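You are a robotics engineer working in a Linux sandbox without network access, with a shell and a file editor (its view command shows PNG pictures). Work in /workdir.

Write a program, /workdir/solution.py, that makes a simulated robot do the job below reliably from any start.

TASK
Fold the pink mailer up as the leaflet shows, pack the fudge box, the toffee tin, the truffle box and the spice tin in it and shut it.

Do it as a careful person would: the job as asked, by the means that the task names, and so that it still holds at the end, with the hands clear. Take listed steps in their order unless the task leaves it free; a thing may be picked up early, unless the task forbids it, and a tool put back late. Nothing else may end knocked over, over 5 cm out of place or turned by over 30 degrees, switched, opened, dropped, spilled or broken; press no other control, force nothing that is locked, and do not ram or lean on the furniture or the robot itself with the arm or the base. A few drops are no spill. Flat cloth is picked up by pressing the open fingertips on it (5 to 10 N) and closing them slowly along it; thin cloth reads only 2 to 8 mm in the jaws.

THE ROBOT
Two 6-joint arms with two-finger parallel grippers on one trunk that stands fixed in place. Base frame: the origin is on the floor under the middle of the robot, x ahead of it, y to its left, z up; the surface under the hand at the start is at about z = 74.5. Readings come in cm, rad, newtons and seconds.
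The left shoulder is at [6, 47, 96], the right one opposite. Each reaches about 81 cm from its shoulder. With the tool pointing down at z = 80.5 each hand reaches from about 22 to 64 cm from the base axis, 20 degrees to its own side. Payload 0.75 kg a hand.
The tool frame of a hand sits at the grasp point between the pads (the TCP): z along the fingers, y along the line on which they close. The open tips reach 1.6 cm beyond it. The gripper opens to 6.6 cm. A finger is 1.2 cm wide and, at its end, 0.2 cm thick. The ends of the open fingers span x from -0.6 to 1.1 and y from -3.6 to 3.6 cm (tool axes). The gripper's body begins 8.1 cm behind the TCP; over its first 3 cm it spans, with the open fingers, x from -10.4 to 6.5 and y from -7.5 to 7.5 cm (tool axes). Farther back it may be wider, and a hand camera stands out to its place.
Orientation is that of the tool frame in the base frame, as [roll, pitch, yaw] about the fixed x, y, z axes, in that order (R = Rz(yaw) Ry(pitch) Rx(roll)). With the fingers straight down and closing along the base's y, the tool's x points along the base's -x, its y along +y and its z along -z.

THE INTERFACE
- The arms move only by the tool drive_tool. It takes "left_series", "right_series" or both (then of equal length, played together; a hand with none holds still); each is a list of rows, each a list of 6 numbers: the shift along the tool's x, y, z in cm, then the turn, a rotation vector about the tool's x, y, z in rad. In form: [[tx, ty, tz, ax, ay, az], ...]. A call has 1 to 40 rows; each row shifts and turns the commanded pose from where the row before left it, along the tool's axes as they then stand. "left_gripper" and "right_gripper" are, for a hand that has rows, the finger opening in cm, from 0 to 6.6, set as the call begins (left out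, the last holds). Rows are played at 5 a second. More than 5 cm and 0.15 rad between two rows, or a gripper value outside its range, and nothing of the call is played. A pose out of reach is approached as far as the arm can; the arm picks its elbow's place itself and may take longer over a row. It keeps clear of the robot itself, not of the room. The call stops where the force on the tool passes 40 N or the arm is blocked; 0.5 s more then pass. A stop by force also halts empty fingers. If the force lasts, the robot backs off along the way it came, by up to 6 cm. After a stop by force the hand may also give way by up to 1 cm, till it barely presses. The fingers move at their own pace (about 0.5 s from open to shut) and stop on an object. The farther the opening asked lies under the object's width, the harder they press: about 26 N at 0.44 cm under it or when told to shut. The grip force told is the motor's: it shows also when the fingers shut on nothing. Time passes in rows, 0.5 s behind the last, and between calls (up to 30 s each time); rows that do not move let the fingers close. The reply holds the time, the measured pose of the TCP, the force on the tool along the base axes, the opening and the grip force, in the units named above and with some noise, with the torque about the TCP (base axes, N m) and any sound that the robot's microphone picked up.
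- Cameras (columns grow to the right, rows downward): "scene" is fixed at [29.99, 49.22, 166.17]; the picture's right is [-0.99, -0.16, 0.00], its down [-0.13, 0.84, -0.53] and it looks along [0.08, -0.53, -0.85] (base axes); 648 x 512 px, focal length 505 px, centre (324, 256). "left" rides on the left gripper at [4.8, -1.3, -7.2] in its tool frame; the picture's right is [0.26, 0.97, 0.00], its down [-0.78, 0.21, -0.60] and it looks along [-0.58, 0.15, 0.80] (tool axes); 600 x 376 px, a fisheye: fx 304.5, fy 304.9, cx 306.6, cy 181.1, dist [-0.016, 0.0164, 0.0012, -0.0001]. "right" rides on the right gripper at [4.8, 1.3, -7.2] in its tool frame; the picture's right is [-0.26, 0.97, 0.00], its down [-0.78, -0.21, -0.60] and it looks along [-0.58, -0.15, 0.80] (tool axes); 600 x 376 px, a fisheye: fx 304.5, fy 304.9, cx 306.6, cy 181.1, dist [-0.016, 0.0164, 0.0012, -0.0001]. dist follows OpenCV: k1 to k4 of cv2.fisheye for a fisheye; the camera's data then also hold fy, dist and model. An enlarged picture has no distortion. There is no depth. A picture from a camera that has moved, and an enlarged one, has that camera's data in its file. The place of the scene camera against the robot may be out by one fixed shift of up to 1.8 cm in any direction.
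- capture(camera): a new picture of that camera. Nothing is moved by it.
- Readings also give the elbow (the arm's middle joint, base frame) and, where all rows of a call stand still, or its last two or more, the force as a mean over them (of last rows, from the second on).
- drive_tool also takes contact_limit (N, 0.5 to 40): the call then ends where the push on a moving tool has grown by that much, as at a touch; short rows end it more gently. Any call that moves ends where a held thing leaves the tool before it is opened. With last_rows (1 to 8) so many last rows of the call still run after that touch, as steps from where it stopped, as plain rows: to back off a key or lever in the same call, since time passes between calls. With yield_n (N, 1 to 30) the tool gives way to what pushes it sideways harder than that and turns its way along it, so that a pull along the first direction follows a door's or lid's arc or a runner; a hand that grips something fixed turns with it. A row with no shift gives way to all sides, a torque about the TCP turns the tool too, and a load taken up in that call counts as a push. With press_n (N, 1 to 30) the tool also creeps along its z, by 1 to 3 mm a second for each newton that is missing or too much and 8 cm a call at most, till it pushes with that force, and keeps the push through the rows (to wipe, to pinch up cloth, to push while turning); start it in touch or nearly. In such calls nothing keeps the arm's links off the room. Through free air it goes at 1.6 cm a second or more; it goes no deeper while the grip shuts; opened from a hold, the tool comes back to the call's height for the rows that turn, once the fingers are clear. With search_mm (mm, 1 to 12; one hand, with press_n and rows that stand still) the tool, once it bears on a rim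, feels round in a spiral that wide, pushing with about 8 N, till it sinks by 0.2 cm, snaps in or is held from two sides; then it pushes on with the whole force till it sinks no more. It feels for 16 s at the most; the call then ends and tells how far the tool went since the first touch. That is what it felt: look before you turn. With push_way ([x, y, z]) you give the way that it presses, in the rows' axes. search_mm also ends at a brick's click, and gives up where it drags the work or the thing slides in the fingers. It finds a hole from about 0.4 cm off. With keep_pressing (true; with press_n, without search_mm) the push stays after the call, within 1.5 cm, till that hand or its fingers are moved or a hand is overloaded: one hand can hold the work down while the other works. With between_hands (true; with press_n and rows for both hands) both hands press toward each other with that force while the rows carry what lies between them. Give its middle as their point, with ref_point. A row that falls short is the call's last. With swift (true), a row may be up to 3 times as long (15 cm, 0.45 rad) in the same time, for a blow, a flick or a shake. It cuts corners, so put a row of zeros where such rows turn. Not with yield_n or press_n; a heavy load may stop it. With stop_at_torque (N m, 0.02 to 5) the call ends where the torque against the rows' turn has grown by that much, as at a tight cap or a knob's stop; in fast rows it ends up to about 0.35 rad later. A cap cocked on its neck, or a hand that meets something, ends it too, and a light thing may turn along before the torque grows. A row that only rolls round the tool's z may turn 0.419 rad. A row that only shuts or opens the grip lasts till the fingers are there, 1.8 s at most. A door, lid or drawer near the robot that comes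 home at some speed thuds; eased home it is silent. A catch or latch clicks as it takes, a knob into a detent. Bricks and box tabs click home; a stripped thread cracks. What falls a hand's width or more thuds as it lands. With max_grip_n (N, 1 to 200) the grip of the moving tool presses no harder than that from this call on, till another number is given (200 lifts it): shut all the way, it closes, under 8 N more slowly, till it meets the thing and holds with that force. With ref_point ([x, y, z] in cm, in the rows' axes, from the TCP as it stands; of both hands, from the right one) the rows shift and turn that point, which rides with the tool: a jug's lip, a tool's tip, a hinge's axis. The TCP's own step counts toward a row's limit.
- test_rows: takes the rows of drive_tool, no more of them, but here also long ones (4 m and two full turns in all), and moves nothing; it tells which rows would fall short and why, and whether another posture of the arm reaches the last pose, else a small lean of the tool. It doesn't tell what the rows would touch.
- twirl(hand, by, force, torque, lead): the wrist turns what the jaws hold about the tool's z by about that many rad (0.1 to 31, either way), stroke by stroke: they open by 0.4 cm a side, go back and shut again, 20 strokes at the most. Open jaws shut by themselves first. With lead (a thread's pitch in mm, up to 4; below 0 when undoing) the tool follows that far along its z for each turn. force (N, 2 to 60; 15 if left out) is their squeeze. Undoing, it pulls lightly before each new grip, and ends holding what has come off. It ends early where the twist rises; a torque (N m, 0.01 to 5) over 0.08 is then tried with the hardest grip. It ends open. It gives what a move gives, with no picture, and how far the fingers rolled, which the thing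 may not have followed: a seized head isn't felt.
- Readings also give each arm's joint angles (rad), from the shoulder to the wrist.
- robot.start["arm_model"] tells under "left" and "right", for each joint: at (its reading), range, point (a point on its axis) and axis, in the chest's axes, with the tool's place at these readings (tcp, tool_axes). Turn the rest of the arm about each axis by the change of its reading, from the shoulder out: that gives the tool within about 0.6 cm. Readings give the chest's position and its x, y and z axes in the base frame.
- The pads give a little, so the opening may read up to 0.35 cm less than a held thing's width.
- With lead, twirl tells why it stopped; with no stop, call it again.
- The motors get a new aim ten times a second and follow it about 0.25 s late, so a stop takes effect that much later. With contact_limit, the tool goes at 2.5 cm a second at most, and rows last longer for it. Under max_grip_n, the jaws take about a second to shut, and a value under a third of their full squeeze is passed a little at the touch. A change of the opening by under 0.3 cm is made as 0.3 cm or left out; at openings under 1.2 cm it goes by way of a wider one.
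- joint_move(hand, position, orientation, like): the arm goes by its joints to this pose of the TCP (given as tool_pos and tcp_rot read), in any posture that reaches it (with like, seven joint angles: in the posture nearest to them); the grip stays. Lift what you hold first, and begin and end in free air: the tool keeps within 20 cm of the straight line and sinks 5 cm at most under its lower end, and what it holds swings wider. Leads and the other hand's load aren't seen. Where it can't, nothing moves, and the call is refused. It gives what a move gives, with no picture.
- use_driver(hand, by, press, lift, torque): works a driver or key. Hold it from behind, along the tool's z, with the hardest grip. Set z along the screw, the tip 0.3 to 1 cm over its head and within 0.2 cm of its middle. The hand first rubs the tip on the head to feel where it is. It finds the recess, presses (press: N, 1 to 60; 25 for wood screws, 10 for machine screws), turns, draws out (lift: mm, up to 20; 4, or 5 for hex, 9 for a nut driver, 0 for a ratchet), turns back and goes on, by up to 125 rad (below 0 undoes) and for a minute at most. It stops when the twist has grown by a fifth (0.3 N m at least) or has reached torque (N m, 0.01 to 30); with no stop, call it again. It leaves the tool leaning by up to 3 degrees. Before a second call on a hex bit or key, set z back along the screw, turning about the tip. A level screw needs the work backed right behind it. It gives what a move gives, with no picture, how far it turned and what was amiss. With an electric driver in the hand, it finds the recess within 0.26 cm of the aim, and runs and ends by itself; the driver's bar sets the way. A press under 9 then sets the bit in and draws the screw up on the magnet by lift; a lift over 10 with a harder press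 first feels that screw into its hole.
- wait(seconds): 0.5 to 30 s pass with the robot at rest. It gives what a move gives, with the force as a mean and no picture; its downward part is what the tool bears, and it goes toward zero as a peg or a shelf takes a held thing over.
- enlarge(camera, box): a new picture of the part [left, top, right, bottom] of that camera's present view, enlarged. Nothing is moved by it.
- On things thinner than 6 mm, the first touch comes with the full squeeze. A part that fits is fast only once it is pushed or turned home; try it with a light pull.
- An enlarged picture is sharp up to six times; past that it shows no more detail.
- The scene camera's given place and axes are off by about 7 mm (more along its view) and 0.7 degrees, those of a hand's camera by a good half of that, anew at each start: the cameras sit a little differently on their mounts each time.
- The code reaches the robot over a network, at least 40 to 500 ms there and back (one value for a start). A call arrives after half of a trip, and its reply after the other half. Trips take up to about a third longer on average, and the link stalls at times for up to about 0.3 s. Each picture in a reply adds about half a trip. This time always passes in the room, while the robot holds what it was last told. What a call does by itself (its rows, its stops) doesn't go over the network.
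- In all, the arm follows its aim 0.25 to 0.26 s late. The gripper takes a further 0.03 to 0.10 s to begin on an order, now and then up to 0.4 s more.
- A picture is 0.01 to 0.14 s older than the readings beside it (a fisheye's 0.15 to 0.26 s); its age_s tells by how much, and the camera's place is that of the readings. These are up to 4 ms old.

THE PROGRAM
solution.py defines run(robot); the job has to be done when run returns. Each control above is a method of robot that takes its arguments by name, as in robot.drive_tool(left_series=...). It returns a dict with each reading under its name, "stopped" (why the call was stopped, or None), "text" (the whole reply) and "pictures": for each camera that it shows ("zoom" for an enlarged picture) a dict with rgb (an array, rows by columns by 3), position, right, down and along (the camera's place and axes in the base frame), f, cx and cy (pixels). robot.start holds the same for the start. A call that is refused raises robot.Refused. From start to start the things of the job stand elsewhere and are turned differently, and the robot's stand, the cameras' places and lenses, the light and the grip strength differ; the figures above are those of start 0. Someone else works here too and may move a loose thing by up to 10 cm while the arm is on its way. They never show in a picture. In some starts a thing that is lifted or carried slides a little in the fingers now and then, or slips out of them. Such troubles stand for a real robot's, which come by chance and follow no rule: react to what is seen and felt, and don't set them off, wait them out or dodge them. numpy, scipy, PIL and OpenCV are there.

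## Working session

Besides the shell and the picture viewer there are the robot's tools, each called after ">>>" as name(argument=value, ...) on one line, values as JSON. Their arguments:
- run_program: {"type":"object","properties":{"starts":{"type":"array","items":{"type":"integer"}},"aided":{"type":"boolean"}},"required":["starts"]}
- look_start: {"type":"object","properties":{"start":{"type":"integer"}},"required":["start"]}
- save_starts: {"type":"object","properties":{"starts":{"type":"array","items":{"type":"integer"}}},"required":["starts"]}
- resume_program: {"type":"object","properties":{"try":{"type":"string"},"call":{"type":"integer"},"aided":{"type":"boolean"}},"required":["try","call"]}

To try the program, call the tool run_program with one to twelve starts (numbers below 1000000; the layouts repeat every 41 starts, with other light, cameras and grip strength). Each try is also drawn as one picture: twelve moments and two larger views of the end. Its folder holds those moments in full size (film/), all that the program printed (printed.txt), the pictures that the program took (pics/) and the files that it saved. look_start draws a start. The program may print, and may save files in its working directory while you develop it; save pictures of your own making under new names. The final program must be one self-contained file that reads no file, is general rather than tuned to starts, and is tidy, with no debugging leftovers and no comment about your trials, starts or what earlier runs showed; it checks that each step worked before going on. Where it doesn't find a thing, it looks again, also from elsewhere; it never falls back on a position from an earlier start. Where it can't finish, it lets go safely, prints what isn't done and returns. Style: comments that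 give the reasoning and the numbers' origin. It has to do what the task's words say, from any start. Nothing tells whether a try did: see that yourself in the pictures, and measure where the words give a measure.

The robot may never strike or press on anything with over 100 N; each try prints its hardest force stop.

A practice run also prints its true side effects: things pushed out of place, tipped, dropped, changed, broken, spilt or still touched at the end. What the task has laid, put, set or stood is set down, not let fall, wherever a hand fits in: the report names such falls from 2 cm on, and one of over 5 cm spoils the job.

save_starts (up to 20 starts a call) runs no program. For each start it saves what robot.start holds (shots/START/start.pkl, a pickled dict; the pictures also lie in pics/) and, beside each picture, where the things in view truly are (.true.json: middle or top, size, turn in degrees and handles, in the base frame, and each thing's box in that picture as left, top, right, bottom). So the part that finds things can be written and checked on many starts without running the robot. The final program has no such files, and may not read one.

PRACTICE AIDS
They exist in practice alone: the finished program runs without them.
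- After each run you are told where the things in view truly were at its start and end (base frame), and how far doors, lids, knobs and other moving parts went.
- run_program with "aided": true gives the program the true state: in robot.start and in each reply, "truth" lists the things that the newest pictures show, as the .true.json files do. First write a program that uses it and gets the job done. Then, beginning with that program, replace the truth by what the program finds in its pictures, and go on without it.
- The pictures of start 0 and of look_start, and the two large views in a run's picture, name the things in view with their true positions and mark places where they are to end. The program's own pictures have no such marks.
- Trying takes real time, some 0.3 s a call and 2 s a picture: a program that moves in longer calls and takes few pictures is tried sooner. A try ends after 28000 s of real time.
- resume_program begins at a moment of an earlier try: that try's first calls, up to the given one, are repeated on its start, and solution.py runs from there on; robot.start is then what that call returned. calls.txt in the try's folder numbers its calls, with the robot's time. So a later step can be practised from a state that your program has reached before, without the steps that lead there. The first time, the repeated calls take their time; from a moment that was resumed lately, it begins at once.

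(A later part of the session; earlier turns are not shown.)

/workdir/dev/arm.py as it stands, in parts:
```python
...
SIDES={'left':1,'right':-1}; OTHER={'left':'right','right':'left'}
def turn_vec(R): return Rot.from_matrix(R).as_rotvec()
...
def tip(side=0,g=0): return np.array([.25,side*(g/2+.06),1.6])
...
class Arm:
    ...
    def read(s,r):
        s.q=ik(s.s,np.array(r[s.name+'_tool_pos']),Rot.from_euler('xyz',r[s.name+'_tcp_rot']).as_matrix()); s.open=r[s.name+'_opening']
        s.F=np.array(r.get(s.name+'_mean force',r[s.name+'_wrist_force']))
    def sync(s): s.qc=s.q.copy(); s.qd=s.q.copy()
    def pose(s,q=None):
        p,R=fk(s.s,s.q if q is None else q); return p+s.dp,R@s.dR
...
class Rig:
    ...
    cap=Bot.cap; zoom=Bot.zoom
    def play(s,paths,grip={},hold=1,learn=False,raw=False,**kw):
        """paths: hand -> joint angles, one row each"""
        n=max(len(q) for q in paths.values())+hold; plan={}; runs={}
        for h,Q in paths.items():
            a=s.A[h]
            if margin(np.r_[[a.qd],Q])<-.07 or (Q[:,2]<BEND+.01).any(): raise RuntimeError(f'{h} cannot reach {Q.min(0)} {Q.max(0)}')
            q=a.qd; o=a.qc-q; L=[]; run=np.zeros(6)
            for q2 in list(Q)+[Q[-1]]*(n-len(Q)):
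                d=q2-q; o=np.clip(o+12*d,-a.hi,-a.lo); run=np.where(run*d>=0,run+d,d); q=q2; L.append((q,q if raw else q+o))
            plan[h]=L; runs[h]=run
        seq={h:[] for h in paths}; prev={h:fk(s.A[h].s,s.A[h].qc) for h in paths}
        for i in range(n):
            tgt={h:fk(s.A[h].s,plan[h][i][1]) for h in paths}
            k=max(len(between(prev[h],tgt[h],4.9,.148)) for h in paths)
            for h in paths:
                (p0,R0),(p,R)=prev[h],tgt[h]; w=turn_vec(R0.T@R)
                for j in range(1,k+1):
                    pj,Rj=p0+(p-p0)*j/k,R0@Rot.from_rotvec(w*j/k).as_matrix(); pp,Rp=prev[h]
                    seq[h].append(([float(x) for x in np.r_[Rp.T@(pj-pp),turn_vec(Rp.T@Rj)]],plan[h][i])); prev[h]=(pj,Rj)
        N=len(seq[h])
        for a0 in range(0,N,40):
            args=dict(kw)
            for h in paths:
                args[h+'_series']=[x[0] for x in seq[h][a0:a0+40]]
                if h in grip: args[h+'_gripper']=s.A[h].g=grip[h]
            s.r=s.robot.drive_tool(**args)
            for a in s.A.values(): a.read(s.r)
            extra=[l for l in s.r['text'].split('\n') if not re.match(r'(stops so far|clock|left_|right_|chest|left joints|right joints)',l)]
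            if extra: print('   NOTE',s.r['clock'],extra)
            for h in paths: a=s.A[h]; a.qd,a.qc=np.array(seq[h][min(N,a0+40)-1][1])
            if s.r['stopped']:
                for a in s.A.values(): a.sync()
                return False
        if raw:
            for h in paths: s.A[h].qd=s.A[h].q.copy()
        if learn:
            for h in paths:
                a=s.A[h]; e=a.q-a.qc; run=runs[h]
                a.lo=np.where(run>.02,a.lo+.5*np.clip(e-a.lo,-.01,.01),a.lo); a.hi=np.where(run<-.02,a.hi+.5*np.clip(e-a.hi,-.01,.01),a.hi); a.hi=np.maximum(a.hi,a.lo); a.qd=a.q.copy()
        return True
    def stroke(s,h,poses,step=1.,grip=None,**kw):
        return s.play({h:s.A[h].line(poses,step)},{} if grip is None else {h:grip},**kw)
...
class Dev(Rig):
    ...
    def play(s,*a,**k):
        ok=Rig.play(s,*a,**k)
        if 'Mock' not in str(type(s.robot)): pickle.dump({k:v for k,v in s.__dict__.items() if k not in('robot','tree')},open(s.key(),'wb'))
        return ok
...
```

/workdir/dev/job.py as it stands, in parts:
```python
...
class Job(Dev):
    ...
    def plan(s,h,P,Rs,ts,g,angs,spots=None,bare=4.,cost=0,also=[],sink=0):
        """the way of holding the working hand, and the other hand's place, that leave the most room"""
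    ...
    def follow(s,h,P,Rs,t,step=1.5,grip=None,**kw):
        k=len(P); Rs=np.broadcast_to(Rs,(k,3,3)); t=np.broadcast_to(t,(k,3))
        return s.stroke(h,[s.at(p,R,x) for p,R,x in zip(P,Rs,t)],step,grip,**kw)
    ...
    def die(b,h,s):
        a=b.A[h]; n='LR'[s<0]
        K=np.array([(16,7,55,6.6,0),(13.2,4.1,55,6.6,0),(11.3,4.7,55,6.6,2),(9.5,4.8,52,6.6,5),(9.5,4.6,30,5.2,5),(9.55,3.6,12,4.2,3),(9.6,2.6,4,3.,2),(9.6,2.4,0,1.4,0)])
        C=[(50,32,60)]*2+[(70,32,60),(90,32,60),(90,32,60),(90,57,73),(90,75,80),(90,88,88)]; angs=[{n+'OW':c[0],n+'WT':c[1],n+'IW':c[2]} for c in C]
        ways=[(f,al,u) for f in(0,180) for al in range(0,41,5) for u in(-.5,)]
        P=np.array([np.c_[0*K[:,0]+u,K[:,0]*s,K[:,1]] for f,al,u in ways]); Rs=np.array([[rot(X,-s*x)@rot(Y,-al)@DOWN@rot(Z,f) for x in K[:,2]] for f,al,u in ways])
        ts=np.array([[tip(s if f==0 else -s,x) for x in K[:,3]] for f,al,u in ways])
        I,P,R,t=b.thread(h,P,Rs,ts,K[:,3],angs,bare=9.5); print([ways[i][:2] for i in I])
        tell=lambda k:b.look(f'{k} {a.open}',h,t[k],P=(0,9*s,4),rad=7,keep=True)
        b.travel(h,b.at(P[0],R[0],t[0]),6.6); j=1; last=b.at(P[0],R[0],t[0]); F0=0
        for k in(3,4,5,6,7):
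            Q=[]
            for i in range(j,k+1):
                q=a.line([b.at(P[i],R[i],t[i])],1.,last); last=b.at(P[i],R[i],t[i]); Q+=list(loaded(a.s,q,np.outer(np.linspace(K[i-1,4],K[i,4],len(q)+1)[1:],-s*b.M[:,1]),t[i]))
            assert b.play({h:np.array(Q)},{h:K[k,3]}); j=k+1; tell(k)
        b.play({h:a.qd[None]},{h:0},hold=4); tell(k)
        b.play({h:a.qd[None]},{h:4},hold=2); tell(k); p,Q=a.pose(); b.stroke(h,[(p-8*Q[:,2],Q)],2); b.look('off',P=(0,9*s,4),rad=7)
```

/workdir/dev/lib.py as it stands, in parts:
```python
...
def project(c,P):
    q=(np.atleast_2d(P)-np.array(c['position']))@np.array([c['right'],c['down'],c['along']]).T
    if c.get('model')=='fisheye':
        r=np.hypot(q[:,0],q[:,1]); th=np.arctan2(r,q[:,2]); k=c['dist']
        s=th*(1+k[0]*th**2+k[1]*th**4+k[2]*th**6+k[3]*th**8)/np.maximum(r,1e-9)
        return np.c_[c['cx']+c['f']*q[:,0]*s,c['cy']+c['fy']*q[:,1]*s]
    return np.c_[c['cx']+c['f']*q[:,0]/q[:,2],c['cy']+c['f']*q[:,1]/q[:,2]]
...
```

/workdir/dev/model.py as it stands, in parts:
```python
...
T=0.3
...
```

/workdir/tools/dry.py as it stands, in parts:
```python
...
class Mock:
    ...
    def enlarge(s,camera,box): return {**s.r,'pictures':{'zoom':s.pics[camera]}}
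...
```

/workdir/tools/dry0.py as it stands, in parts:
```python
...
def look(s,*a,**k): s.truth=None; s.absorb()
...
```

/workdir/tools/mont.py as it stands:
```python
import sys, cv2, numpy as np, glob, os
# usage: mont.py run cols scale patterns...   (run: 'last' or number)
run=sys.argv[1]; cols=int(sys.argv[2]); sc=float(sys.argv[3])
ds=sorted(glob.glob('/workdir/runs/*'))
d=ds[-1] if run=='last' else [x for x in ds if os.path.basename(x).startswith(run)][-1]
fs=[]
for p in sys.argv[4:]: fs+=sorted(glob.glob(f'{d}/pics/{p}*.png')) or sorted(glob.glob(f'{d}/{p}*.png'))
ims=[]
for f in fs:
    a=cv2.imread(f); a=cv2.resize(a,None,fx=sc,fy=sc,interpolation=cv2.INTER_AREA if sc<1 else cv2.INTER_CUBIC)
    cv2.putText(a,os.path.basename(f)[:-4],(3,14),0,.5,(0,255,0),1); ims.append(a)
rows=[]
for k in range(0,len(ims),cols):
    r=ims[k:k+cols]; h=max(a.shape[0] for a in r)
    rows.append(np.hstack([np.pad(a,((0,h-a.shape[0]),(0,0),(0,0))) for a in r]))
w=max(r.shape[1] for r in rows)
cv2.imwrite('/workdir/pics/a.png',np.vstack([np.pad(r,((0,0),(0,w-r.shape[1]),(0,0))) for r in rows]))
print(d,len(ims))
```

>>> resume_program(try="069_start5", call=185, aided=true)

```text
start 5: the program crashed; ended at 352 s after 19 calls; force stops 1, the hardest at 46 N; side effects: gift front is still touched; gift right back ear is still touched; gift left roll is still touched; gift left inner is still touched; picture: runs/070_start5/film.png
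truly, at the start (base frame, cm): pink mailer middle [33.4, -2.4, 74.6], turned -93.0 degrees; fudge box middle [41.5, 40.4, 76.3], turned 143.0 degrees; pink mailer inside top [33.8, -2.4, 74.8], turned -93.0 degrees; toffee tin middle [35.6, 33.6, 76.3], turned 132.0 degrees; truffle box middle [34.4, -45.9, 76.3], turned 6.0 degrees; spice tin middle [34.0, -36.9, 76.3], turned -5.0 degrees; pink mailer left outer wall middle [34.2, 9.8, 74.6], turned to -0.0 degrees (shut 90.0, open 0.0); pink mailer left wall top middle [34.4, 13.1, 74.6], turned to 0.0 degrees (shut 90.0, open 0.0); pink mailer left inner wall middle [34.6, 16.2, 74.6], turned to 0.0 degrees (shut 90.0, open 0.0); pink mailer left front ear middle [25.7, 9.6, 74.6], turned to -0.0 degrees (shut 90.0, open 0.0); pink mailer left back ear middle [42.5, 8.6, 74.6], turned to 0.0 degrees (shut 90.0, open 0.0); pink mailer right inner wall middle [32.3, -21.0, 74.6], turned to 0.0 degrees (shut 90.0, open 0.0); pink mailer right wall top middle [32.5, -17.8, 74.6], turned to 0.0 degrees (shut 90.0, open 0.0); pink mailer front wall middle [24.9, -1.9, 74.6], turned to 0.0 degrees (shut 90.0, open 0.0); pink mailer back wall middle [42.0, -2.9, 74.6], turned to -0.0 degrees (shut 90.0, open 0.0); pink mailer right outer wall middle [32.7, -14.6, 74.6], turned to -0.0 degrees (shut 90.0, open 0.0)
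truly, at the end (base frame, cm): pink mailer middle [23.4, 0.7, 74.7], turned 90.0 degrees; fudge box middle [41.5, 40.4, 76.3], turned 143.0 degrees; pink mailer inside top [23.0, 0.7, 74.8], turned 90.0 degrees; toffee tin middle [35.6, 33.6, 76.3], turned 132.0 degrees; truffle box middle [34.4, -45.9, 76.3], turned 6.0 degrees; spice tin middle [34.0, -36.9, 76.3], turned -5.0 degrees; pink mailer left wall top middle [23.4, -8.2, 80.4], turned to 96.1 degrees (shut 90.0, open 0.0); pink mailer right front ear middle [28.8, 12.2, 77.4], turned to 0.5 degrees (shut 90.0, open 0.0); pink mailer left inner wall middle [23.4, -5.9, 78.4], turned to 38.5 degrees (shut 90.0, open 0.0); pink mailer left front ear middle [26.5, -8.2, 77.4], turned to 89.9 degrees (shut 90.0, open 0.0); pink mailer left outer wall middle [23.4, -8.6, 77.6], turned to 90.4 degrees (shut 90.0, open 0.0); pink mailer front wall middle [28.9, 0.8, 77.5], turned to 91.3 degrees (shut 90.0, open 0.0); pink mailer left lid wing middle [19.1, -9.6, 85.9], turned to 14.5 degrees (shut 90.0, open 0.0); pink mailer right outer wall middle [23.3, 13.0, 74.7], turned to 0.2 degrees (shut 90.0, open 0.0); pink mailer right wall top middle [23.3, 16.2, 74.7], turned to -0.2 degrees (shut 90.0, open 0.0); pink mailer lid middle [18.5, 0.7, 85.9], turned to 10.0 degrees (shut 90.0, open 0.0)
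truly, parts that move: pink mailer left outer wall turns from 90 (shut) to 0 (open) degrees: -0 at the start, -0 to 90.7 on the way, 90.4 at the end; pink mailer left wall top turns from 90 (shut) to 0 (open) degrees: 0 at the start, 0 to 98.8 on the way, 96.1 at the end; pink mailer left inner wall turns from 90 (shut) to 0 (open) degrees: 0 at the start, 0 to 60.4 on the way, 38.5 at the end; pink mailer left front ear turns from 90 (shut) to 0 (open) degrees: -0 at the start, -0 to 94.5 on the way, 89.9 at the end; pink mailer left back ear turns from 90 (shut) to 0 (open) degrees: 0 at the start, 0 to 95.2 on the way, 89.9 at the end; pink mailer right inner wall turns from 90 (shut) to 0 (open) degrees: 0 at the start, 0 to 0.2 on the way, 0.2 at the end; pink mailer right wall top turns from 90 (shut) to 0 (open) degrees: 0 at the start, -0.2 to 0 on the way, -0.2 at the end; pink mailer front wall turns from 90 (shut) to 0 (open) degrees: 0 at the start, 0 to 92.5 on the way, 91.3 at the end
free 323.8 [[36.7, -0.5, 74.6] yaw 177 tilt 0] FW=57 BW=71 LID=10 LOW=47? LWT=32? LIW=60 LBE=83? LFE=82 LWG=19? RBE=-6
90 0.26 [0.   0.82 0.57]; -90 0.26 [ 0.   -0.82 -0.57]; pressed 0.2 340.7 [-5.51 -5.74  2.52] [12. -8.  4.] [[23.5, 0.5, 74.6] yaw 180 tilt 0] FW=92 BW=87 LID=10 LOW=47? LWT=32? LIW=60? LBE=83? LFE=88 LWG=19?
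  thread [3.07 4.45 5.69 5.65]
[(180, 40), (180, 40), (180, 40), (180, 40), (180, 40), (180, 35), (180, 30), (180, 30)]
3 6.44 346.6 [-0.51  8.97  6.08] [ -8. -16.  19.] [[23.4, 0.6, 74.6] yaw 181 tilt 0] FW=91 BW=87? LID=10? LOW=91 LWT=83 LIW=32 LBE=92 LFE=92 LWG=14
4 5.16 348.6 [-0.67  8.76  6.  ] [ -8. -15.  17.] [[23.4, 0.6, 74.6] yaw 180 tilt 0] FW=91 BW=87? LID=10 LOW=91 LWT=98 LIW=32 LBE=95 LFE=94 LWG=14
5 4.21 350.4 [-0.8   8.62  6.02] [-11. -20.  28.] [[23.4, 0.7, 74.6] yaw 180 tilt 0] FW=91 BW=87? LID=10 LOW=91 LWT=99 LIW=33 LBE=95 LFE=94 LWG=14
   NOTE 351.7 ['stopped in row 2 (right hand): the force on the tool passed its limit at 46 N (the readings are from after the stop); the commanded pose is now the measured one']
Traceback (most recent call last):
  File "solution.py", line 5, in run
    b.back('left'); b.die('right',1)
                    ~~~~~^^^^^^^^^^^
  File "/workdir/dev/job.py", line 252, in die
    assert b.play({h:np.array(Q)},{h:K[k,3]}); j=k+1; tell(k)
           ~~~~~~^^^^^^^^^^^^^^^^^^^^^^^^^^^^
AssertionError
```

```bash
cd /workdir; ls runs/070_start5/pics | grep png | tr '\n' ' '; tail -14 runs/070_start5/calls.txt | tr '\n' ';'; python3 tools/mont.py last 2 0.7 $(ls runs/070_start5/pics | grep png | tail -4 | cut -c1-3)
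```

```text
234_zoom.png 237_zoom.png 245_zoom.png 248_zoom.png 250_zoom.png 252_zoom.png 191 332.0 s drive_tool;192 334.0 s drive_tool;193 338.0 s drive_tool;194 339.3 s drive_tool;195 340.7 s drive_tool;196 340.9 s enlarge;197 343.9 s drive_tool;198 346.6 s drive_tool;199 346.8 s enlarge;200 348.6 s drive_tool;201 348.8 s enlarge;202 350.4 s drive_tool;203 350.6 s enlarge;204 351.7 s drive_tool;/workdir/runs/070_start5 4
```

View /workdir/pics/a.png

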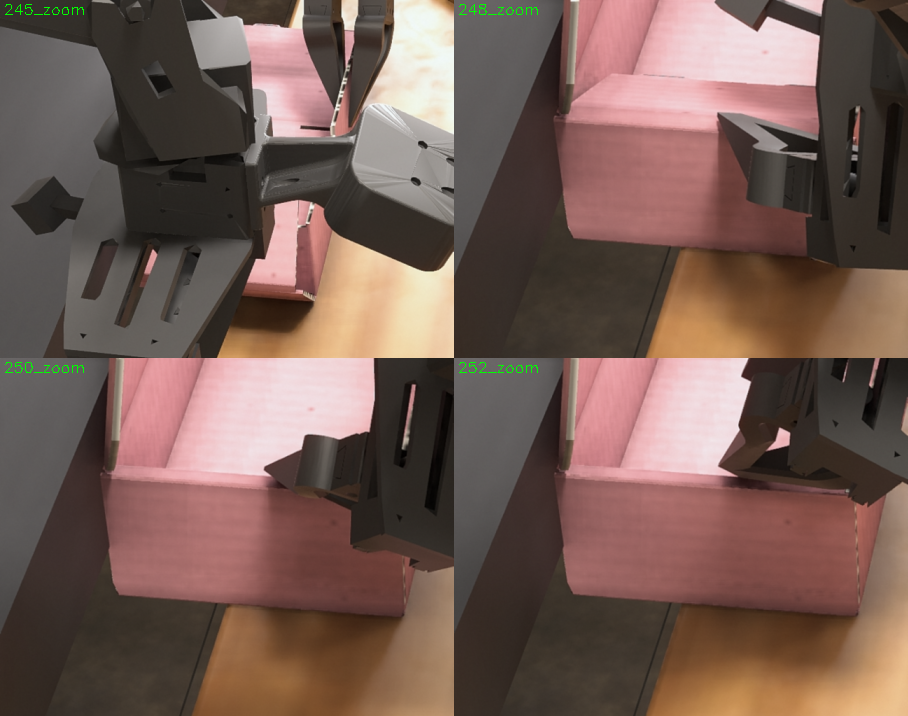

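```bash
cd /workdir; python3 - <<'E'
s=open('/workdir/dev/job.py').read()
s=s.replace("K=np.array([(16,7,55,6.6,0),(13.2,4.1,55,6.6,0),(11.3,4.7,55,6.6,2),(9.5,4.8,52,6.6,5),(9.5,4.6,30,5.2,5),","K=np.array([(17,5.5,55,6.6,0),(14.2,3,60,6.6,0),(12.3,3,60,6.6,0),(10.9,3.9,57,6.6,2),(9.5,4.3,50,6.6,4),(9.5,4.2,30,5.2,4),")
s=s.replace("C=[(50,32,60)]*2+[(70,32,60)","C=[(50,32,60)]*3+[(70,32,60)").replace("for k in(3,4,5,6,7):\n            Q=[]","for k in(4,5,6,7,8):\n            Q=[]")
open('/workdir/dev/job.py','w').write(s)
E
cat > solution.py <<'E'
import sys; sys.path.insert(0,'/workdir/dev')
from job import *
def run(robot):
    b=Job(robot); b.die('right',1)
E
tools/py tools/dry.py t340.7
```

```text
  thread [ 3.01  2.67  3.71 10.68]
[(180, 40), (180, 40), (180, 40), (180, 40), (180, 40), (180, 35), (180, 25), (180, 20), (180, 20)]
4 6.6 346.7 [-0.27  8.99  4.34] [ 3.  1. -1.] [[36.7, -0.5, 74.6] yaw 177 tilt 0] FW=57 BW=71 LID=10 LOW=47? LWT=32? LIW=60 LBE=83? LFE=82 LWG=19? RBE=-6
5 5.2 348.5 [-0.69  8.64  5.8 ] [ 3.  1. -1.] [[36.7, -0.5, 74.6] yaw 177 tilt 0] FW=57 BW=71 LID=10 LOW=47? LWT=32? LIW=60 LBE=83? LFE=82 LWG=19? RBE=-6
6 4.2 350.3 [-0.63  8.8   4.87] [ 3.  1. -1.] [[36.7, -0.5, 74.6] yaw 177 tilt 0] FW=57 BW=71 LID=10 LOW=47? LWT=32? LIW=60 LBE=83? LFE=82 LWG=19? RBE=-6
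7 3.0 351.7 [-0.34  9.29  2.53] [ 3.  1. -1.] [[36.7, -0.5, 74.6] yaw 177 tilt 0] FW=57 BW=71 LID=10 LOW=47? LWT=32? LIW=60 LBE=83? LFE=82 LWG=19? RBE=-6
8 1.4 352.9 [-0.44  9.61  2.19] [ 3.  1. -1.] [[36.7, -0.5, 74.6] yaw 177 tilt 0] FW=57 BW=71 LID=10 LOW=47? LWT=32? LIW=60 LBE=83? LFE=82 LWG=19? RBE=-6
8 0 354.7 [-0.44  9.61  2.19] [ 3.  1. -1.] [[36.7, -0.5, 74.6] yaw 177 tilt 0] FW=57 BW=71 LID=10 LOW=47? LWT=32? LIW=60 LBE=83? LFE=82 LWG=19? RBE=-6
8 4 356.1 [-0.44  9.61  2.19] [ 3.  1. -1.] [[36.7, -0.5, 74.6] yaw 177 tilt 0] FW=57 BW=71 LID=10 LOW=47? LWT=32? LIW=60 LBE=83? LFE=82 LWG=19? RBE=-6
off 357.9 [[36.7, -0.5, 74.6] yaw 177 tilt 0] FW=57 BW=71 LID=10 LOW=47? LWT=32? LIW=60 LBE=83? LFE=82 LWG=19? RBE=-6
dry ok 357.9
```

>>> resume_program(try="070_start5", call=195, aided=true)

```text
start 5: the program crashed; ended at 353 s after 9 calls; force stops 0; side effects: gift front is still touched; gift back is still touched; gift right back ear is still touched; gift left side is still touched; gift left inner is still touched; picture: runs/071_start5/film.png
truly, at the start (base frame, cm): pink mailer middle [33.4, -2.4, 74.6], turned -93.0 degrees; fudge box middle [41.5, 40.4, 76.3], turned 143.0 degrees; pink mailer inside top [33.8, -2.4, 74.8], turned -93.0 degrees; toffee tin middle [35.6, 33.6, 76.3], turned 132.0 degrees; truffle box middle [34.4, -45.9, 76.3], turned 6.0 degrees; spice tin middle [34.0, -36.9, 76.3], turned -5.0 degrees; pink mailer left outer wall middle [34.2, 9.8, 74.6], turned to -0.0 degrees (shut 90.0, open 0.0); pink mailer left wall top middle [34.4, 13.1, 74.6], turned to 0.0 degrees (shut 90.0, open 0.0); pink mailer left inner wall middle [34.6, 16.2, 74.6], turned to 0.0 degrees (shut 90.0, open 0.0);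 pink mailer left front ear middle [25.7, 9.6, 74.6], turned to -0.0 degrees (shut 90.0, open 0.0); pink mailer left back ear middle [42.5, 8.6, 74.6], turned to 0.0 degrees (shut 90.0, open 0.0); pink mailer right inner wall middle [32.3, -21.0, 74.6], turned to 0.0 degrees (shut 90.0, open 0.0); pink mailer right wall top middle [32.5, -17.8, 74.6], turned to 0.0 degrees (shut 90.0, open 0.0); pink mailer front wall middle [24.9, -1.9, 74.6], turned to 0.0 degrees (shut 90.0, open 0.0); pink mailer back wall middle [42.0, -2.9, 74.6], turned to -0.0 degrees (shut 90.0, open 0.0); pink mailer right outer wall middle [32.7, -14.6, 74.6], turned to -0.0 degrees (shut 90.0, open 0.0)
truly, at the end (base frame, cm): pink mailer middle [23.4, 0.9, 74.7], turned 90.0 degrees; fudge box middle [41.5, 40.4, 76.3], turned 143.0 degrees; pink mailer inside top [23.0, 0.9, 74.8], turned 90.0 degrees; toffee tin middle [35.6, 33.6, 76.3], turned 132.0 degrees; truffle box middle [34.4, -45.9, 76.3], turned 6.0 degrees; spice tin middle [34.0, -36.9, 76.3], turned -5.0 degrees; pink mailer left inner wall middle [23.3, -6.5, 78.4], turned to 99.6 degrees (shut 90.0, open 0.0); pink mailer left front ear middle [26.4, -8.1, 77.4], turned to 89.9 degrees (shut 90.0, open 0.0); pink mailer left outer wall middle [23.3, -8.4, 77.6], turned to 90.4 degrees (shut 90.0, open 0.0); pink mailer left wall top middle [23.3, -8.1, 80.7], turned to 49.8 degrees (shut 90.0, open 0.0); pink mailer right front ear middle [28.9, 12.3, 77.4], turned to 0.5 degrees (shut 90.0, open 0.0); pink mailer left back ear middle [20.1, -8.1, 77.5], turned to 90.0 degrees (shut 90.0, open 0.0); pink mailer front wall middle [28.9, 0.9, 77.5], turned to 91.6 degrees (shut 90.0, open 0.0); pink mailer right outer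 wall middle [23.4, 13.1, 74.7], turned to 0.9 degrees (shut 90.0, open 0.0); pink mailer left lid wing middle [18.8, -9.4, 85.9], turned to 14.2 degrees (shut 90.0, open 0.0); pink mailer right wall top middle [23.4, 16.4, 74.7], turned to -0.2 degrees (shut 90.0, open 0.0)
truly, parts that move: pink mailer left outer wall turns from 90 (shut) to 0 (open) degrees: -0 at the start, -0 to 90.4 on the way, 90.4 at the end; pink mailer left wall top turns from 90 (shut) to 0 (open) degrees: 0 at the start, 0 to 49.8 on the way, 49.8 at the end; pink mailer left inner wall turns from 90 (shut) to 0 (open) degrees: 0 at the start, 0 to 99.6 on the way, 99.6 at the end; pink mailer left front ear turns from 90 (shut) to 0 (open) degrees: -0 at the start, -0 to 90.1 on the way, 89.9 at the end; pink mailer left back ear turns from 90 (shut) to 0 (open) degrees: 0 at the start, 0 to 90.4 on the way, 90 at the end; pink mailer right inner wall turns from 90 (shut) to 0 (open) degrees: 0 at the start, 0 to 0.2 on the way, 0.2 at the end; pink mailer right wall top turns from 90 (shut) to 0 (open) degrees: 0 at the start, -0.2 to 0 on the way, -0.2 at the end; pink mailer front wall turns from 90 (shut) to 0 (open) degrees: 0 at the start, 0 to 92.5 on the way, 91.6 at the end
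  thread [3.01 2.67 5.69 5.65]
[(180, 40), (180, 40), (180, 40), (180, 40), (180, 40), (180, 40), (180, 35), (180, 30), (180, 30)]
4 6.61 346.8 [-0.47  9.84  4.15] [ -3. -14.  -6.] [[23.4, 0.6, 74.7] yaw 180 tilt 0] FW=92 BW=87? LID=9 LOW=90 LWT=24 LIW=59 LBE=90 LFE=90 LWG=14
5 5.28 348.8 [-0.59  9.59  4.33] [-10. -15.   6.] [[23.4, 0.8, 74.7] yaw 180 tilt 0] FW=92 BW=87? LID=9 LOW=90 LWT=27 LIW=59 LBE=90 LFE=90 LWG=13
6 4.23 350.7 [-0.64  9.45  3.79] [ -8. -14.   6.] [[23.4, 0.8, 74.6] yaw 180 tilt 0] FW=92 BW=88 LID=9? LOW=90 LWT=40 LIW=79 LBE=90 LFE=90 LWG=14
   NOTE 352.6 ['stopped in row 3 (right hand): the held thing left the tool; the commanded pose is now the measured one']
Traceback (most recent call last):
  File "solution.py", line 4, in run
    b=Job(robot); b.die('right',1)
                  ~~~~~^^^^^^^^^^^
  File "/workdir/dev/job.py", line 252, in die
    assert b.play({h:np.array(Q)},{h:K[k,3]}); j=k+1; tell(k)
           ~~~~~~^^^^^^^^^^^^^^^^^^^^^^^^^^^^
AssertionError
```

```bash
cd /workdir; tail -2 runs/071_start5/calls.txt; cat > solution.py <<'E'
import sys; sys.path.insert(0,'/workdir/dev')
from job import *
def run(robot):
    b=Job(robot); h='right'; a=b.A[h]; s=1; b.digits=1
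    tell=lambda k:b.look(f'{k} {a.open}',h,tip(-s,a.open),P=(0,9*s,4),rad=7,keep=True)
    tell('start')
    for v,w,x,g in((9.55,3,4,3),(9.55,2.6,0,1.8),(9.55,2.6,0,0)):
        b.follow(h,[(-.5,v,w)],rot(X,-s*x)@rot(Y,-30)@DOWN@rot(Z,180),tip(-s,max(g,.9)),1.,grip=g,hold=4); tell(g)
    b.follow(h,[(-.5,v,w-.6)],rot(X,-s*x)@rot(Y,-30)@DOWN@rot(Z,180),tip(-s,.9),1.,hold=4); tell('down')
    b.play({h:a.q[None]},{h:4},hold=2); tell('open'); p,Q=a.pose(); b.stroke(h,[(p-8*Q[:,2],Q)],2); b.look('off',P=(0,9*s,4),rad=7)
E
```

```text
203 350.8 s enlarge
204 352.6 s drive_tool
```

>>> resume_program(try="071_start5", call=204, aided=true)

```text
start 5: the program ran to its end; ended at 365 s after 14 calls; force stops 0; side effects: gift front is still touched; gift right back ear is still touched; picture: runs/072_start5/film.png
truly, at the start (base frame, cm): pink mailer middle [33.4, -2.4, 74.6], turned -93.0 degrees; fudge box middle [41.5, 40.4, 76.3], turned 143.0 degrees; pink mailer inside top [33.8, -2.4, 74.8], turned -93.0 degrees; toffee tin middle [35.6, 33.6, 76.3], turned 132.0 degrees; truffle box middle [34.4, -45.9, 76.3], turned 6.0 degrees; spice tin middle [34.0, -36.9, 76.3], turned -5.0 degrees; pink mailer left outer wall middle [34.2, 9.8, 74.6], turned to -0.0 degrees (shut 90.0, open 0.0); pink mailer left wall top middle [34.4, 13.1, 74.6], turned to 0.0 degrees (shut 90.0, open 0.0); pink mailer left inner wall middle [34.6, 16.2, 74.6], turned to 0.0 degrees (shut 90.0, open 0.0); pink mailer left front ear middle [25.7, 9.6, 74.6], turned to -0.0 degrees (shut 90.0, open 0.0); pink mailer left back ear middle [42.5, 8.6, 74.6], turned to 0.0 degrees (shut 90.0, open 0.0); pink mailer right inner wall middle [32.3, -21.0, 74.6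], turned to 0.0 degrees (shut 90.0, open 0.0); pink mailer right wall top middle [32.5, -17.8, 74.6], turned to 0.0 degrees (shut 90.0, open 0.0); pink mailer front wall middle [24.9, -1.9, 74.6], turned to 0.0 degrees (shut 90.0, open 0.0); pink mailer back wall middle [42.0, -2.9, 74.6], turned to -0.0 degrees (shut 90.0, open 0.0); pink mailer right outer wall middle [32.7, -14.6, 74.6], turned to -0.0 degrees (shut 90.0, open 0.0)
truly, at the end (base frame, cm): pink mailer middle [23.7, 1.0, 74.7], turned 90.0 degrees; fudge box middle [41.5, 40.4, 76.3], turned 143.0 degrees; pink mailer inside top [23.3, 1.0, 74.8], turned 90.0 degrees; toffee tin middle [35.6, 33.6, 76.3], turned 132.0 degrees; truffle box middle [34.4, -45.9, 76.3], turned 6.0 degrees; spice tin middle [34.0, -36.9, 76.3], turned -5.0 degrees; pink mailer right front ear middle [29.2, 12.5, 77.4], turned to 0.5 degrees (shut 90.0, open 0.0); pink mailer left inner wall middle [23.6, -9.5, 81.1], turned to 69.8 degrees (shut 90.0, open 0.0); pink mailer front wall middle [29.2, 1.0, 77.6], turned to 92.2 degrees (shut 90.0, open 0.0); pink mailer right outer wall middle [23.7, 13.2, 74.7], turned to 0.8 degrees (shut 90.0, open 0.0); pink mailer left front ear middle [26.7, -8.1, 77.3], turned to 88.2 degrees (shut 90.0, open 0.0); pink mailer left wall top middle [23.6, -12.0, 79.6], turned to 32.4 degrees (shut 90.0, open 0.0); pink mailer left outer wall middle [23.7, -10.2, 77.0], turned to 51.8 degrees (shut 90.0, open 0.0); pink mailer left lid wing middle [18.7, -9.3, 85.9], turned to 14.2 degrees (shut 90.0, open 0.0); pink mailer right wall top middle [23.6, 16.5, 74.7], turned to -0.2 degrees (shut 90.0, open 0.0); pink mailer left back ear middle [20.3, -8.3, 77.6], turned to 84.0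 degrees (shut 90.0, open 0.0)
truly, parts that move: pink mailer left outer wall turns from 90 (shut) to 0 (open) degrees: -0 at the start, -0 to 90.5 on the way, 51.8 at the end; pink mailer left wall top turns from 90 (shut) to 0 (open) degrees: 0 at the start, 0 to 59.3 on the way, 32.4 at the end; pink mailer left inner wall turns from 90 (shut) to 0 (open) degrees: 0 at the start, 0 to 120.4 on the way, 69.8 at the end; pink mailer left front ear turns from 90 (shut) to 0 (open) degrees: -0 at the start, -0 to 90.1 on the way, 88.2 at the end; pink mailer left back ear turns from 90 (shut) to 0 (open) degrees: 0 at the start, 0 to 90.4 on the way, 84 at the end; pink mailer right inner wall turns from 90 (shut) to 0 (open) degrees: 0 at the start, 0 to 0.2 on the way, 0.2 at the end; pink mailer right wall top turns from 90 (shut) to 0 (open) degrees: 0 at the start, -0.2 to 0 on the way, -0.2 at the end; pink mailer front wall turns from 90 (shut) to 0 (open) degrees: 0 at the start, 0 to 92.5 on the way, 92.2 at the end
start 2.84 352.6 [-0.67  9.79  2.77] [-4. -6.  0.] [[23.4, 0.9, 74.7] yaw 180 tilt 0] FW=91.6 BW=88.4? LID=8.9? TF=-0.4? LOW=90.4 LWT=49.9 LIW=99.6 LBE=89.9 LFE=89.9 LWG=14.2 ROW=0.9 RWT=-0.2 RIW=0.2? RBE=-0.3? RFE=0.5
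3 2.84 355.0 [-0.67  9.8   2.86] [ -8. -14.   3.] [[23.4, 0.9, 74.7] yaw 180 tilt 0] FW=91.6 BW=88.4? LID=8.9? TF=-0.4? LOW=90.4 LWT=49.9 LIW=99.4 LBE=89.9 LFE=89.8 LWG=14.2 ROW=0.9 RWT=-0.2 RIW=0.2? RBE=-0.3? RFE=0.5
   NOTE 356.7 ['stopped in row 3 (right hand): the held thing left the tool; the commanded pose is now the measured one']
1.8 1.62 356.7 [-0.65  9.61  2.64] [ -8. -13.   6.] [[23.5, 1.1, 74.7] yaw 179 tilt 0] FW=91.5 BW=88.4? LID=8.9? TF=-0.4? LOW=90.3 LWT=56.2 LIW=112.0 LBE=89.8 LFE=89.8 LWG=14.2 ROW=0.9 RWT=-0.2 RIW=0.2? RBE=-0.3? RFE=0.5
0 0.81 358.7 [-0.59  9.49  2.65] [11. 15. -7.] [[23.5, 1.1, 74.7] yaw 179 tilt 0] FW=91.5 BW=88.4? LID=8.9? TF=-0.4? LOW=90.5 LWT=59.1 LIW=120.4 LBE=89.9 LFE=89.9 LWG=14.2 ROW=0.9 RWT=-0.2 RIW=0.2? RBE=-0.3? RFE=0.5
down 0.81 360.8 [-0.61  9.49  2.64] [-3. -8. 12.] [[23.5, 1.1, 74.7] yaw 179 tilt 0] FW=91.5 BW=88.4? LID=8.9? TF=-0.4? LOW=90.5 LWT=59.3 LIW=120.2 LBE=89.9 LFE=89.9 LWG=14.2 ROW=0.9 RWT=-0.2 RIW=0.2? RBE=-0.3? RFE=0.5
open 4.03 362.4 [-0.55 11.07  2.62] [-0.  1. -6.] [[23.5, 1.1, 74.7] yaw 179 tilt 0] FW=91.6 BW=88.4? LID=8.9? TF=-0.4? LOW=88.1 LWT=49.9 LIW=105.1 LBE=89.3 LFE=89.4 LWG=14.2 ROW=0.8 RWT=-0.2 RIW=0.2? RBE=-0.3? RFE=0.5
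off 364.4 [[23.7, 1.0, 74.7] yaw 180 tilt 0] FW=92.2 BW=88.4? LID=8.9? TF=-0.4? LOW=51.8 LWT=32.4 LIW=69.8 LBE=84.0 LFE=88.2 LWG=14.2 ROW=0.8 RWT=-0.2 RIW=0.2? RBE=-0.3? RFE=0.5
```

```bash
cd /workdir
python3 - <<'E'
s=open('/workdir/dev/arm.py').read()
s=s.replace('''seq[h].append(([float(x) for x in np.r_[Rp.T@(pj-pp),turn_vec(Rp.T@Rj)]],plan[h][i]))''','''seq[h].append(([float(x) for x in np.r_[Rp.T@(pj-pp),turn_vec(Rp.T@Rj)]],plan[h][i],i))''')
s=s.replace('''                for a in s.A.values(): a.sync()
                return False''','''                for a in s.A.values(): a.sync()
                if 'left the tool' in s.r['stopped'] and again:
                    m=re.search(r'row (\\d+)',s.r['stopped']); i=seq[h][min(N-1,a0+int(m.group(1))-1)][2]
                    return Rig.play(s,{h:Q[min(i,len(Q)-1):] for h,Q in paths.items()},grip,hold,learn,raw,again-1,**kw)
                return False''')
s=s.replace("hold=1,learn=False,raw=False,**kw):\n        \"\"\"paths","hold=1,learn=False,raw=False,again=3,**kw):\n        \"\"\"paths")
open('/workdir/dev/arm.py','w').write(s)
s=open('/workdir/dev/job.py').read()
s=s.replace("(9.5,4.2,30,5.2,4),(9.55,3.6,12,4.2,3),(9.6,2.6,4,3.,2),(9.6,2.4,0,1.4,0)])","(9.5,4.3,38,3.6,4),(9.55,4.1,22,2.7,4),(9.55,3.4,8,1.9,2),(9.55,2.6,0,1.2,0)])")
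open('/workdir/dev/job.py','w').write(s)
E
cat > solution.py <<'E'
import sys; sys.path.insert(0,'/workdir/dev')
from job import *
def run(robot):
    b=Job(robot); h='right'; a=b.A[h]; p,Q=a.pose(); b.stroke(h,[(p+[1,-3,2],Q),(p+[2,-9,3],Q)],1.5); b.look('free',P=(0,9,4),rad=7)
    b.die('right',1)
E
```

```text
(no output)
```

>>> resume_program(try="070_start5", call=200, aided=true)

```text
start 5: the program ran to its end; ended at 374 s after 22 calls; force stops 0; side effects: gift front is still touched; gift back is still touched; gift right back ear is still touched; picture: runs/073_start5/film.png
truly, at the start (base frame, cm): pink mailer middle [33.4, -2.4, 74.6], turned -93.0 degrees; fudge box middle [41.5, 40.4, 76.3], turned 143.0 degrees; pink mailer inside top [33.8, -2.4, 74.8], turned -93.0 degrees; toffee tin middle [35.6, 33.6, 76.3], turned 132.0 degrees; truffle box middle [34.4, -45.9, 76.3], turned 6.0 degrees; spice tin middle [34.0, -36.9, 76.3], turned -5.0 degrees; pink mailer left outer wall middle [34.2, 9.8, 74.6], turned to -0.0 degrees (shut 90.0, open 0.0); pink mailer left wall top middle [34.4, 13.1, 74.6], turned to 0.0 degrees (shut 90.0, open 0.0); pink mailer left inner wall middle [34.6, 16.2, 74.6], turned to 0.0 degrees (shut 90.0, open 0.0); pink mailer left front ear middle [25.7, 9.6, 74.6], turned to -0.0 degrees (shut 90.0, open 0.0); pink mailer left back ear middle [42.5, 8.6, 74.6], turned to 0.0 degrees (shut 90.0, open 0.0); pink mailer right inner wall middle [32.3, -21.0, 74.6], turned to 0.0 degrees (shut 90.0, open 0.0); pink mailer right wall top middle [32.5, -17.8, 74.6], turned to 0.0 degrees (shut 90.0, open 0.0); pink mailer front wall middle [24.9, -1.9, 74.6], turned to 0.0 degrees (shut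 90.0, open 0.0); pink mailer back wall middle [42.0, -2.9, 74.6], turned to -0.0 degrees (shut 90.0, open 0.0); pink mailer right outer wall middle [32.7, -14.6, 74.6], turned to -0.0 degrees (shut 90.0, open 0.0)
truly, at the end (base frame, cm): pink mailer middle [23.3, 1.2, 74.7], turned 89.0 degrees; fudge box middle [41.5, 40.4, 76.3], turned 143.0 degrees; pink mailer inside top [22.9, 1.2, 74.8], turned 89.0 degrees; toffee tin middle [35.6, 33.6, 76.3], turned 132.0 degrees; truffle box middle [34.4, -45.9, 76.3], turned 6.0 degrees; spice tin middle [34.0, -36.9, 76.3], turned -5.0 degrees; pink mailer right front ear middle [29.0, 12.6, 77.4], turned to 0.5 degrees (shut 90.0, open 0.0); pink mailer front wall middle [28.9, 1.1, 77.5], turned to 91.5 degrees (shut 90.0, open 0.0); pink mailer left wall top middle [23.2, -7.9, 80.6], turned to 70.2 degrees (shut 90.0, open 0.0); pink mailer right outer wall middle [23.5, 13.4, 74.7], turned to 0.9 degrees (shut 90.0, open 0.0); pink mailer left front ear middle [26.3, -7.9, 77.4], turned to 89.5 degrees (shut 90.0, open 0.0); pink mailer left inner wall middle [23.2, -7.3, 77.8], turned to 105.3 degrees (shut 90.0, open 0.0); pink mailer left lid wing middle [19.0, -9.0, 85.9], turned to 19.3 degrees (shut 90.0, open 0.0); pink mailer left outer wall middle [23.2, -8.2, 77.6], turned to 89.6 degrees (shut 90.0, open 0.0); pink mailer right wall top middle [23.5, 16.7, 74.7], turned to -0.2 degrees (shut 90.0, open 0.0); pink mailer right back ear middle [17.7, 12.7, 77.4], turned to -3.3 degrees (shut 90.0, open 0.0)
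truly, parts that move: pink mailer left outer wall turns from 90 (shut) to 0 (open) degrees: -0 at the start, -0 to 90.6 on the way, 89.6 at the end; pink mailer left wall top turns from 90 (shut) to 0 (open) degrees: 0 at the start, 0 to 98.5 on the way, 70.2 at the end; pink mailer left inner wall turns from 90 (shut) to 0 (open) degrees: 0 at the start, 0 to 105.5 on the way, 105.3 at the end; pink mailer left front ear turns from 90 (shut) to 0 (open) degrees: -0 at the start, -0 to 94.3 on the way, 89.5 at the end; pink mailer left back ear turns from 90 (shut) to 0 (open) degrees: 0 at the start, 0 to 94.9 on the way, 89.5 at the end; pink mailer right inner wall turns from 90 (shut) to 0 (open) degrees: 0 at the start, 0 to 0.2 on the way, 0.2 at the end; pink mailer right wall top turns from 90 (shut) to 0 (open) degrees: 0 at the start, -0.2 to 0 on the way, -0.2 at the end; pink mailer front wall turns from 90 (shut) to 0 (open) degrees: 0 at the start, 0 to 92.5 on the way, 91.5 at the end
free 351.4 [[23.2, 0.6, 74.7] yaw 180 tilt 0] FW=92 BW=87? LID=10? LOW=68 LWT=64 LIW=46 LBE=95? LFE=89 LWG=14
  thread [3.01 2.67 5.78 5.93]
[(180, 40), (180, 40), (180, 40), (180, 40), (180, 40), (180, 40), (180, 40), (180, 35), (180, 30)]
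4 6.61 356.6 [-0.37 10.23  3.83] [ -4. -18.  -7.] [[23.2, 0.7, 74.7] yaw 180 tilt 0] FW=92 BW=87? LID=10? LOW=85 LWT=61 LIW=56 LBE=89 LFE=89 LWG=18
5 3.65 358.2 [-0.42  9.51  4.15] [ -7. -12.   4.] [[23.2, 1.0, 74.7] yaw 180 tilt 1] FW=92 BW=87? LID=10? LOW=90 LWT=68 LIW=48 LBE=90 LFE=90 LWG=22
6 2.78 360.0 [-0.55  9.41  4.19] [-11. -17.   5.] [[23.2, 1.0, 74.7] yaw 180 tilt 1] FW=92 BW=87? LID=10? LOW=90 LWT=68 LIW=58 LBE=90 LFE=90 LWG=21
   NOTE 362.2 ['stopped in row 4 (right hand): the held thing left the tool; the commanded pose is now the measured one']
7 1.88 363.3 [-0.6   9.43  3.72] [ -8. -14.   7.] [[23.2, 1.0, 74.7] yaw 180 tilt 0] FW=91 BW=87? LID=10? LOW=90 LWT=70 LIW=87 LBE=90 LFE=90 LWG=20
   NOTE 365.2 ['stopped in row 3 (right hand): the held thing left the tool; the commanded pose is now the measured one']
8 1.16 366.3 [-0.64  9.24  3.25] [ -8. -10.  10.] [[23.3, 1.2, 74.7] yaw 179 tilt 0] FW=92 BW=87? LID=10? LOW=90 LWT=71 LIW=104 LBE=90 LFE=90 LWG=19
8 1.04 368.5 [-0.64  9.26  3.21] [-4. -7. 11.] [[23.3, 1.2, 74.7] yaw 179 tilt 0] FW=92 BW=87? LID=10? LOW=90 LWT=70 LIW=105 LBE=90 LFE=90 LWG=19
8 4.03 371.2 [-0.64  9.26  3.21] [2. 1. 0.] [[23.3, 1.2, 74.7] yaw 179 tilt 0] FW=92 BW=87? LID=10? LOW=90 LWT=70 LIW=106 LBE=90 LFE=90 LWG=19
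off 373.4 [[23.3, 1.2, 74.7] yaw 179 tilt 0] FW=92 BW=87? LID=10? LOW=90 LWT=70 LIW=105 LBE=90? LFE=90 LWG=19 RBE=-3
```

```bash
cd /workdir; tail -2 runs/073_start5/calls.txt; cat > solution.py <<'E'
import sys; sys.path.insert(0,'/workdir/dev')
from job import *
def run(robot):
    b=Job(robot); b.digits=1
    for h in SIDES:
        c=b.cap(h); p=project(c,b.O+b.M@[0,8.5,.5])[0]; print(p)
        if 0<p[0]<600 and 0<p[1]<376: robot.enlarge(camera=h,box=[int(max(0,p[0]-110)),int(max(0,p[1]-70)),int(min(600,p[0]+110)),int(min(376,p[1]+70))])
    b.look('x')
E
```

```text
221 373.4 s drive_tool
222 373.6 s enlarge
```

>>> resume_program(try="073_start5", call=221, aided=true)

```text
start 5: the program ran to its end; ended at 375 s after 5 calls; force stops 0; side effects: gift front is still touched; gift back is still touched; gift right back ear is still touched; picture: runs/074_start5/film.png
truly, at the start (base frame, cm): pink mailer middle [33.4, -2.4, 74.6], turned -93.0 degrees; fudge box middle [41.5, 40.4, 76.3], turned 143.0 degrees; pink mailer inside top [33.8, -2.4, 74.8], turned -93.0 degrees; toffee tin middle [35.6, 33.6, 76.3], turned 132.0 degrees; truffle box middle [34.4, -45.9, 76.3], turned 6.0 degrees; spice tin middle [34.0, -36.9, 76.3], turned -5.0 degrees; pink mailer left outer wall middle [34.2, 9.8, 74.6], turned to -0.0 degrees (shut 90.0, open 0.0); pink mailer left wall top middle [34.4, 13.1, 74.6], turned to 0.0 degrees (shut 90.0, open 0.0); pink mailer left inner wall middle [34.6, 16.2, 74.6], turned to 0.0 degrees (shut 90.0, open 0.0); pink mailer left front ear middle [25.7, 9.6, 74.6], turned to -0.0 degrees (shut 90.0, open 0.0); pink mailer left back ear middle [42.5, 8.6, 74.6], turned to 0.0 degrees (shut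 90.0, open 0.0); pink mailer right inner wall middle [32.3, -21.0, 74.6], turned to 0.0 degrees (shut 90.0, open 0.0); pink mailer right wall top middle [32.5, -17.8, 74.6], turned to 0.0 degrees (shut 90.0, open 0.0); pink mailer front wall middle [24.9, -1.9, 74.6], turned to 0.0 degrees (shut 90.0, open 0.0); pink mailer back wall middle [42.0, -2.9, 74.6], turned to -0.0 degrees (shut 90.0, open 0.0); pink mailer right outer wall middle [32.7, -14.6, 74.6], turned to -0.0 degrees (shut 90.0, open 0.0)
truly, at the end (base frame, cm): pink mailer middle [23.3, 1.2, 74.7], turned 89.0 degrees; fudge box middle [41.5, 40.4, 76.3], turned 143.0 degrees; pink mailer inside top [22.9, 1.2, 74.8], turned 89.0 degrees; toffee tin middle [35.6, 33.6, 76.3], turned 132.0 degrees; truffle box middle [34.4, -45.9, 76.3], turned 6.0 degrees; spice tin middle [34.0, -36.9, 76.3], turned -5.0 degrees; pink mailer right front ear middle [29.0, 12.6, 77.4], turned to 0.5 degrees (shut 90.0, open 0.0); pink mailer front wall middle [28.9, 1.1, 77.5], turned to 91.5 degrees (shut 90.0, open 0.0); pink mailer left wall top middle [23.2, -7.9, 80.6], turned to 70.2 degrees (shut 90.0, open 0.0); pink mailer right outer wall middle [23.5, 13.4, 74.7], turned to 0.9 degrees (shut 90.0, open 0.0); pink mailer left lid wing middle [19.0, -9.0, 85.9], turned to 19.3 degrees (shut 90.0, open 0.0); pink mailer left inner wall middle [23.2, -7.3, 77.8], turned to 105.2 degrees (shut 90.0, open 0.0); pink mailer left outer wall middle [23.2, -8.2, 77.6], turned to 89.6 degrees (shut 90.0, open 0.0); pink mailer right wall top middle [23.5, 16.6, 74.8], turned to -0.2 degrees (shut 90.0, open 0.0); pink mailer right back ear middle [17.7, 12.7, 77.4], turned to -3.3 degrees (shut 90.0, open 0.0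); pink mailer right inner wall middle [23.6, 19.8, 74.8], turned to 0.2 degrees (shut 90.0, open 0.0)
truly, parts that move: pink mailer left outer wall turns from 90 (shut) to 0 (open) degrees: -0 at the start, -0 to 90.6 on the way, 89.6 at the end; pink mailer left wall top turns from 90 (shut) to 0 (open) degrees: 0 at the start, 0 to 98.5 on the way, 70.2 at the end; pink mailer left inner wall turns from 90 (shut) to 0 (open) degrees: 0 at the start, 0 to 105.5 on the way, 105.2 at the end; pink mailer left front ear turns from 90 (shut) to 0 (open) degrees: -0 at the start, -0 to 94.3 on the way, 89.5 at the end; pink mailer left back ear turns from 90 (shut) to 0 (open) degrees: 0 at the start, 0 to 0 on the way, 0 at the end; pink mailer right inner wall turns from 90 (shut) to 0 (open) degrees: 0 at the start, 0 to 0.2 on the way, 0.2 at the end; pink mailer right wall top turns from 90 (shut) to 0 (open) degrees: 0 at the start, -0.2 to 0 on the way, -0.2 at the end; pink mailer front wall turns from 90 (shut) to 0 (open) degrees: 0 at the start, 0 to 92.4 on the way, 91.5 at the end
[455.31 -57.17]
[323.59  65.63]
x 373.4 [[23.3, 1.2, 74.7] yaw 179 tilt 0] FW=91.5 BW=86.7? LID=10.0? TF=-0.4? LOW=89.6 LWT=70.2 LIW=105.2 LBE=89.5? LFE=89.5? LWG=19.3 ROW=0.9 RWT=-0.2 RIW=0.2 RBE=-3.3 RFE=0.5
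```

```bash
cd /workdir; ls runs/074_start5/pics | grep png | tr '\n' ' '; python3 tools/mont.py last 2 0.9 $(ls runs/074_start5/pics | grep png | tail -5 | head -4| cut -c1-3)
```

```text
277_zoom.png 278_left.png 279_right.png 280_zoom.png 281_zoom.png /workdir/runs/074_start5 4
```

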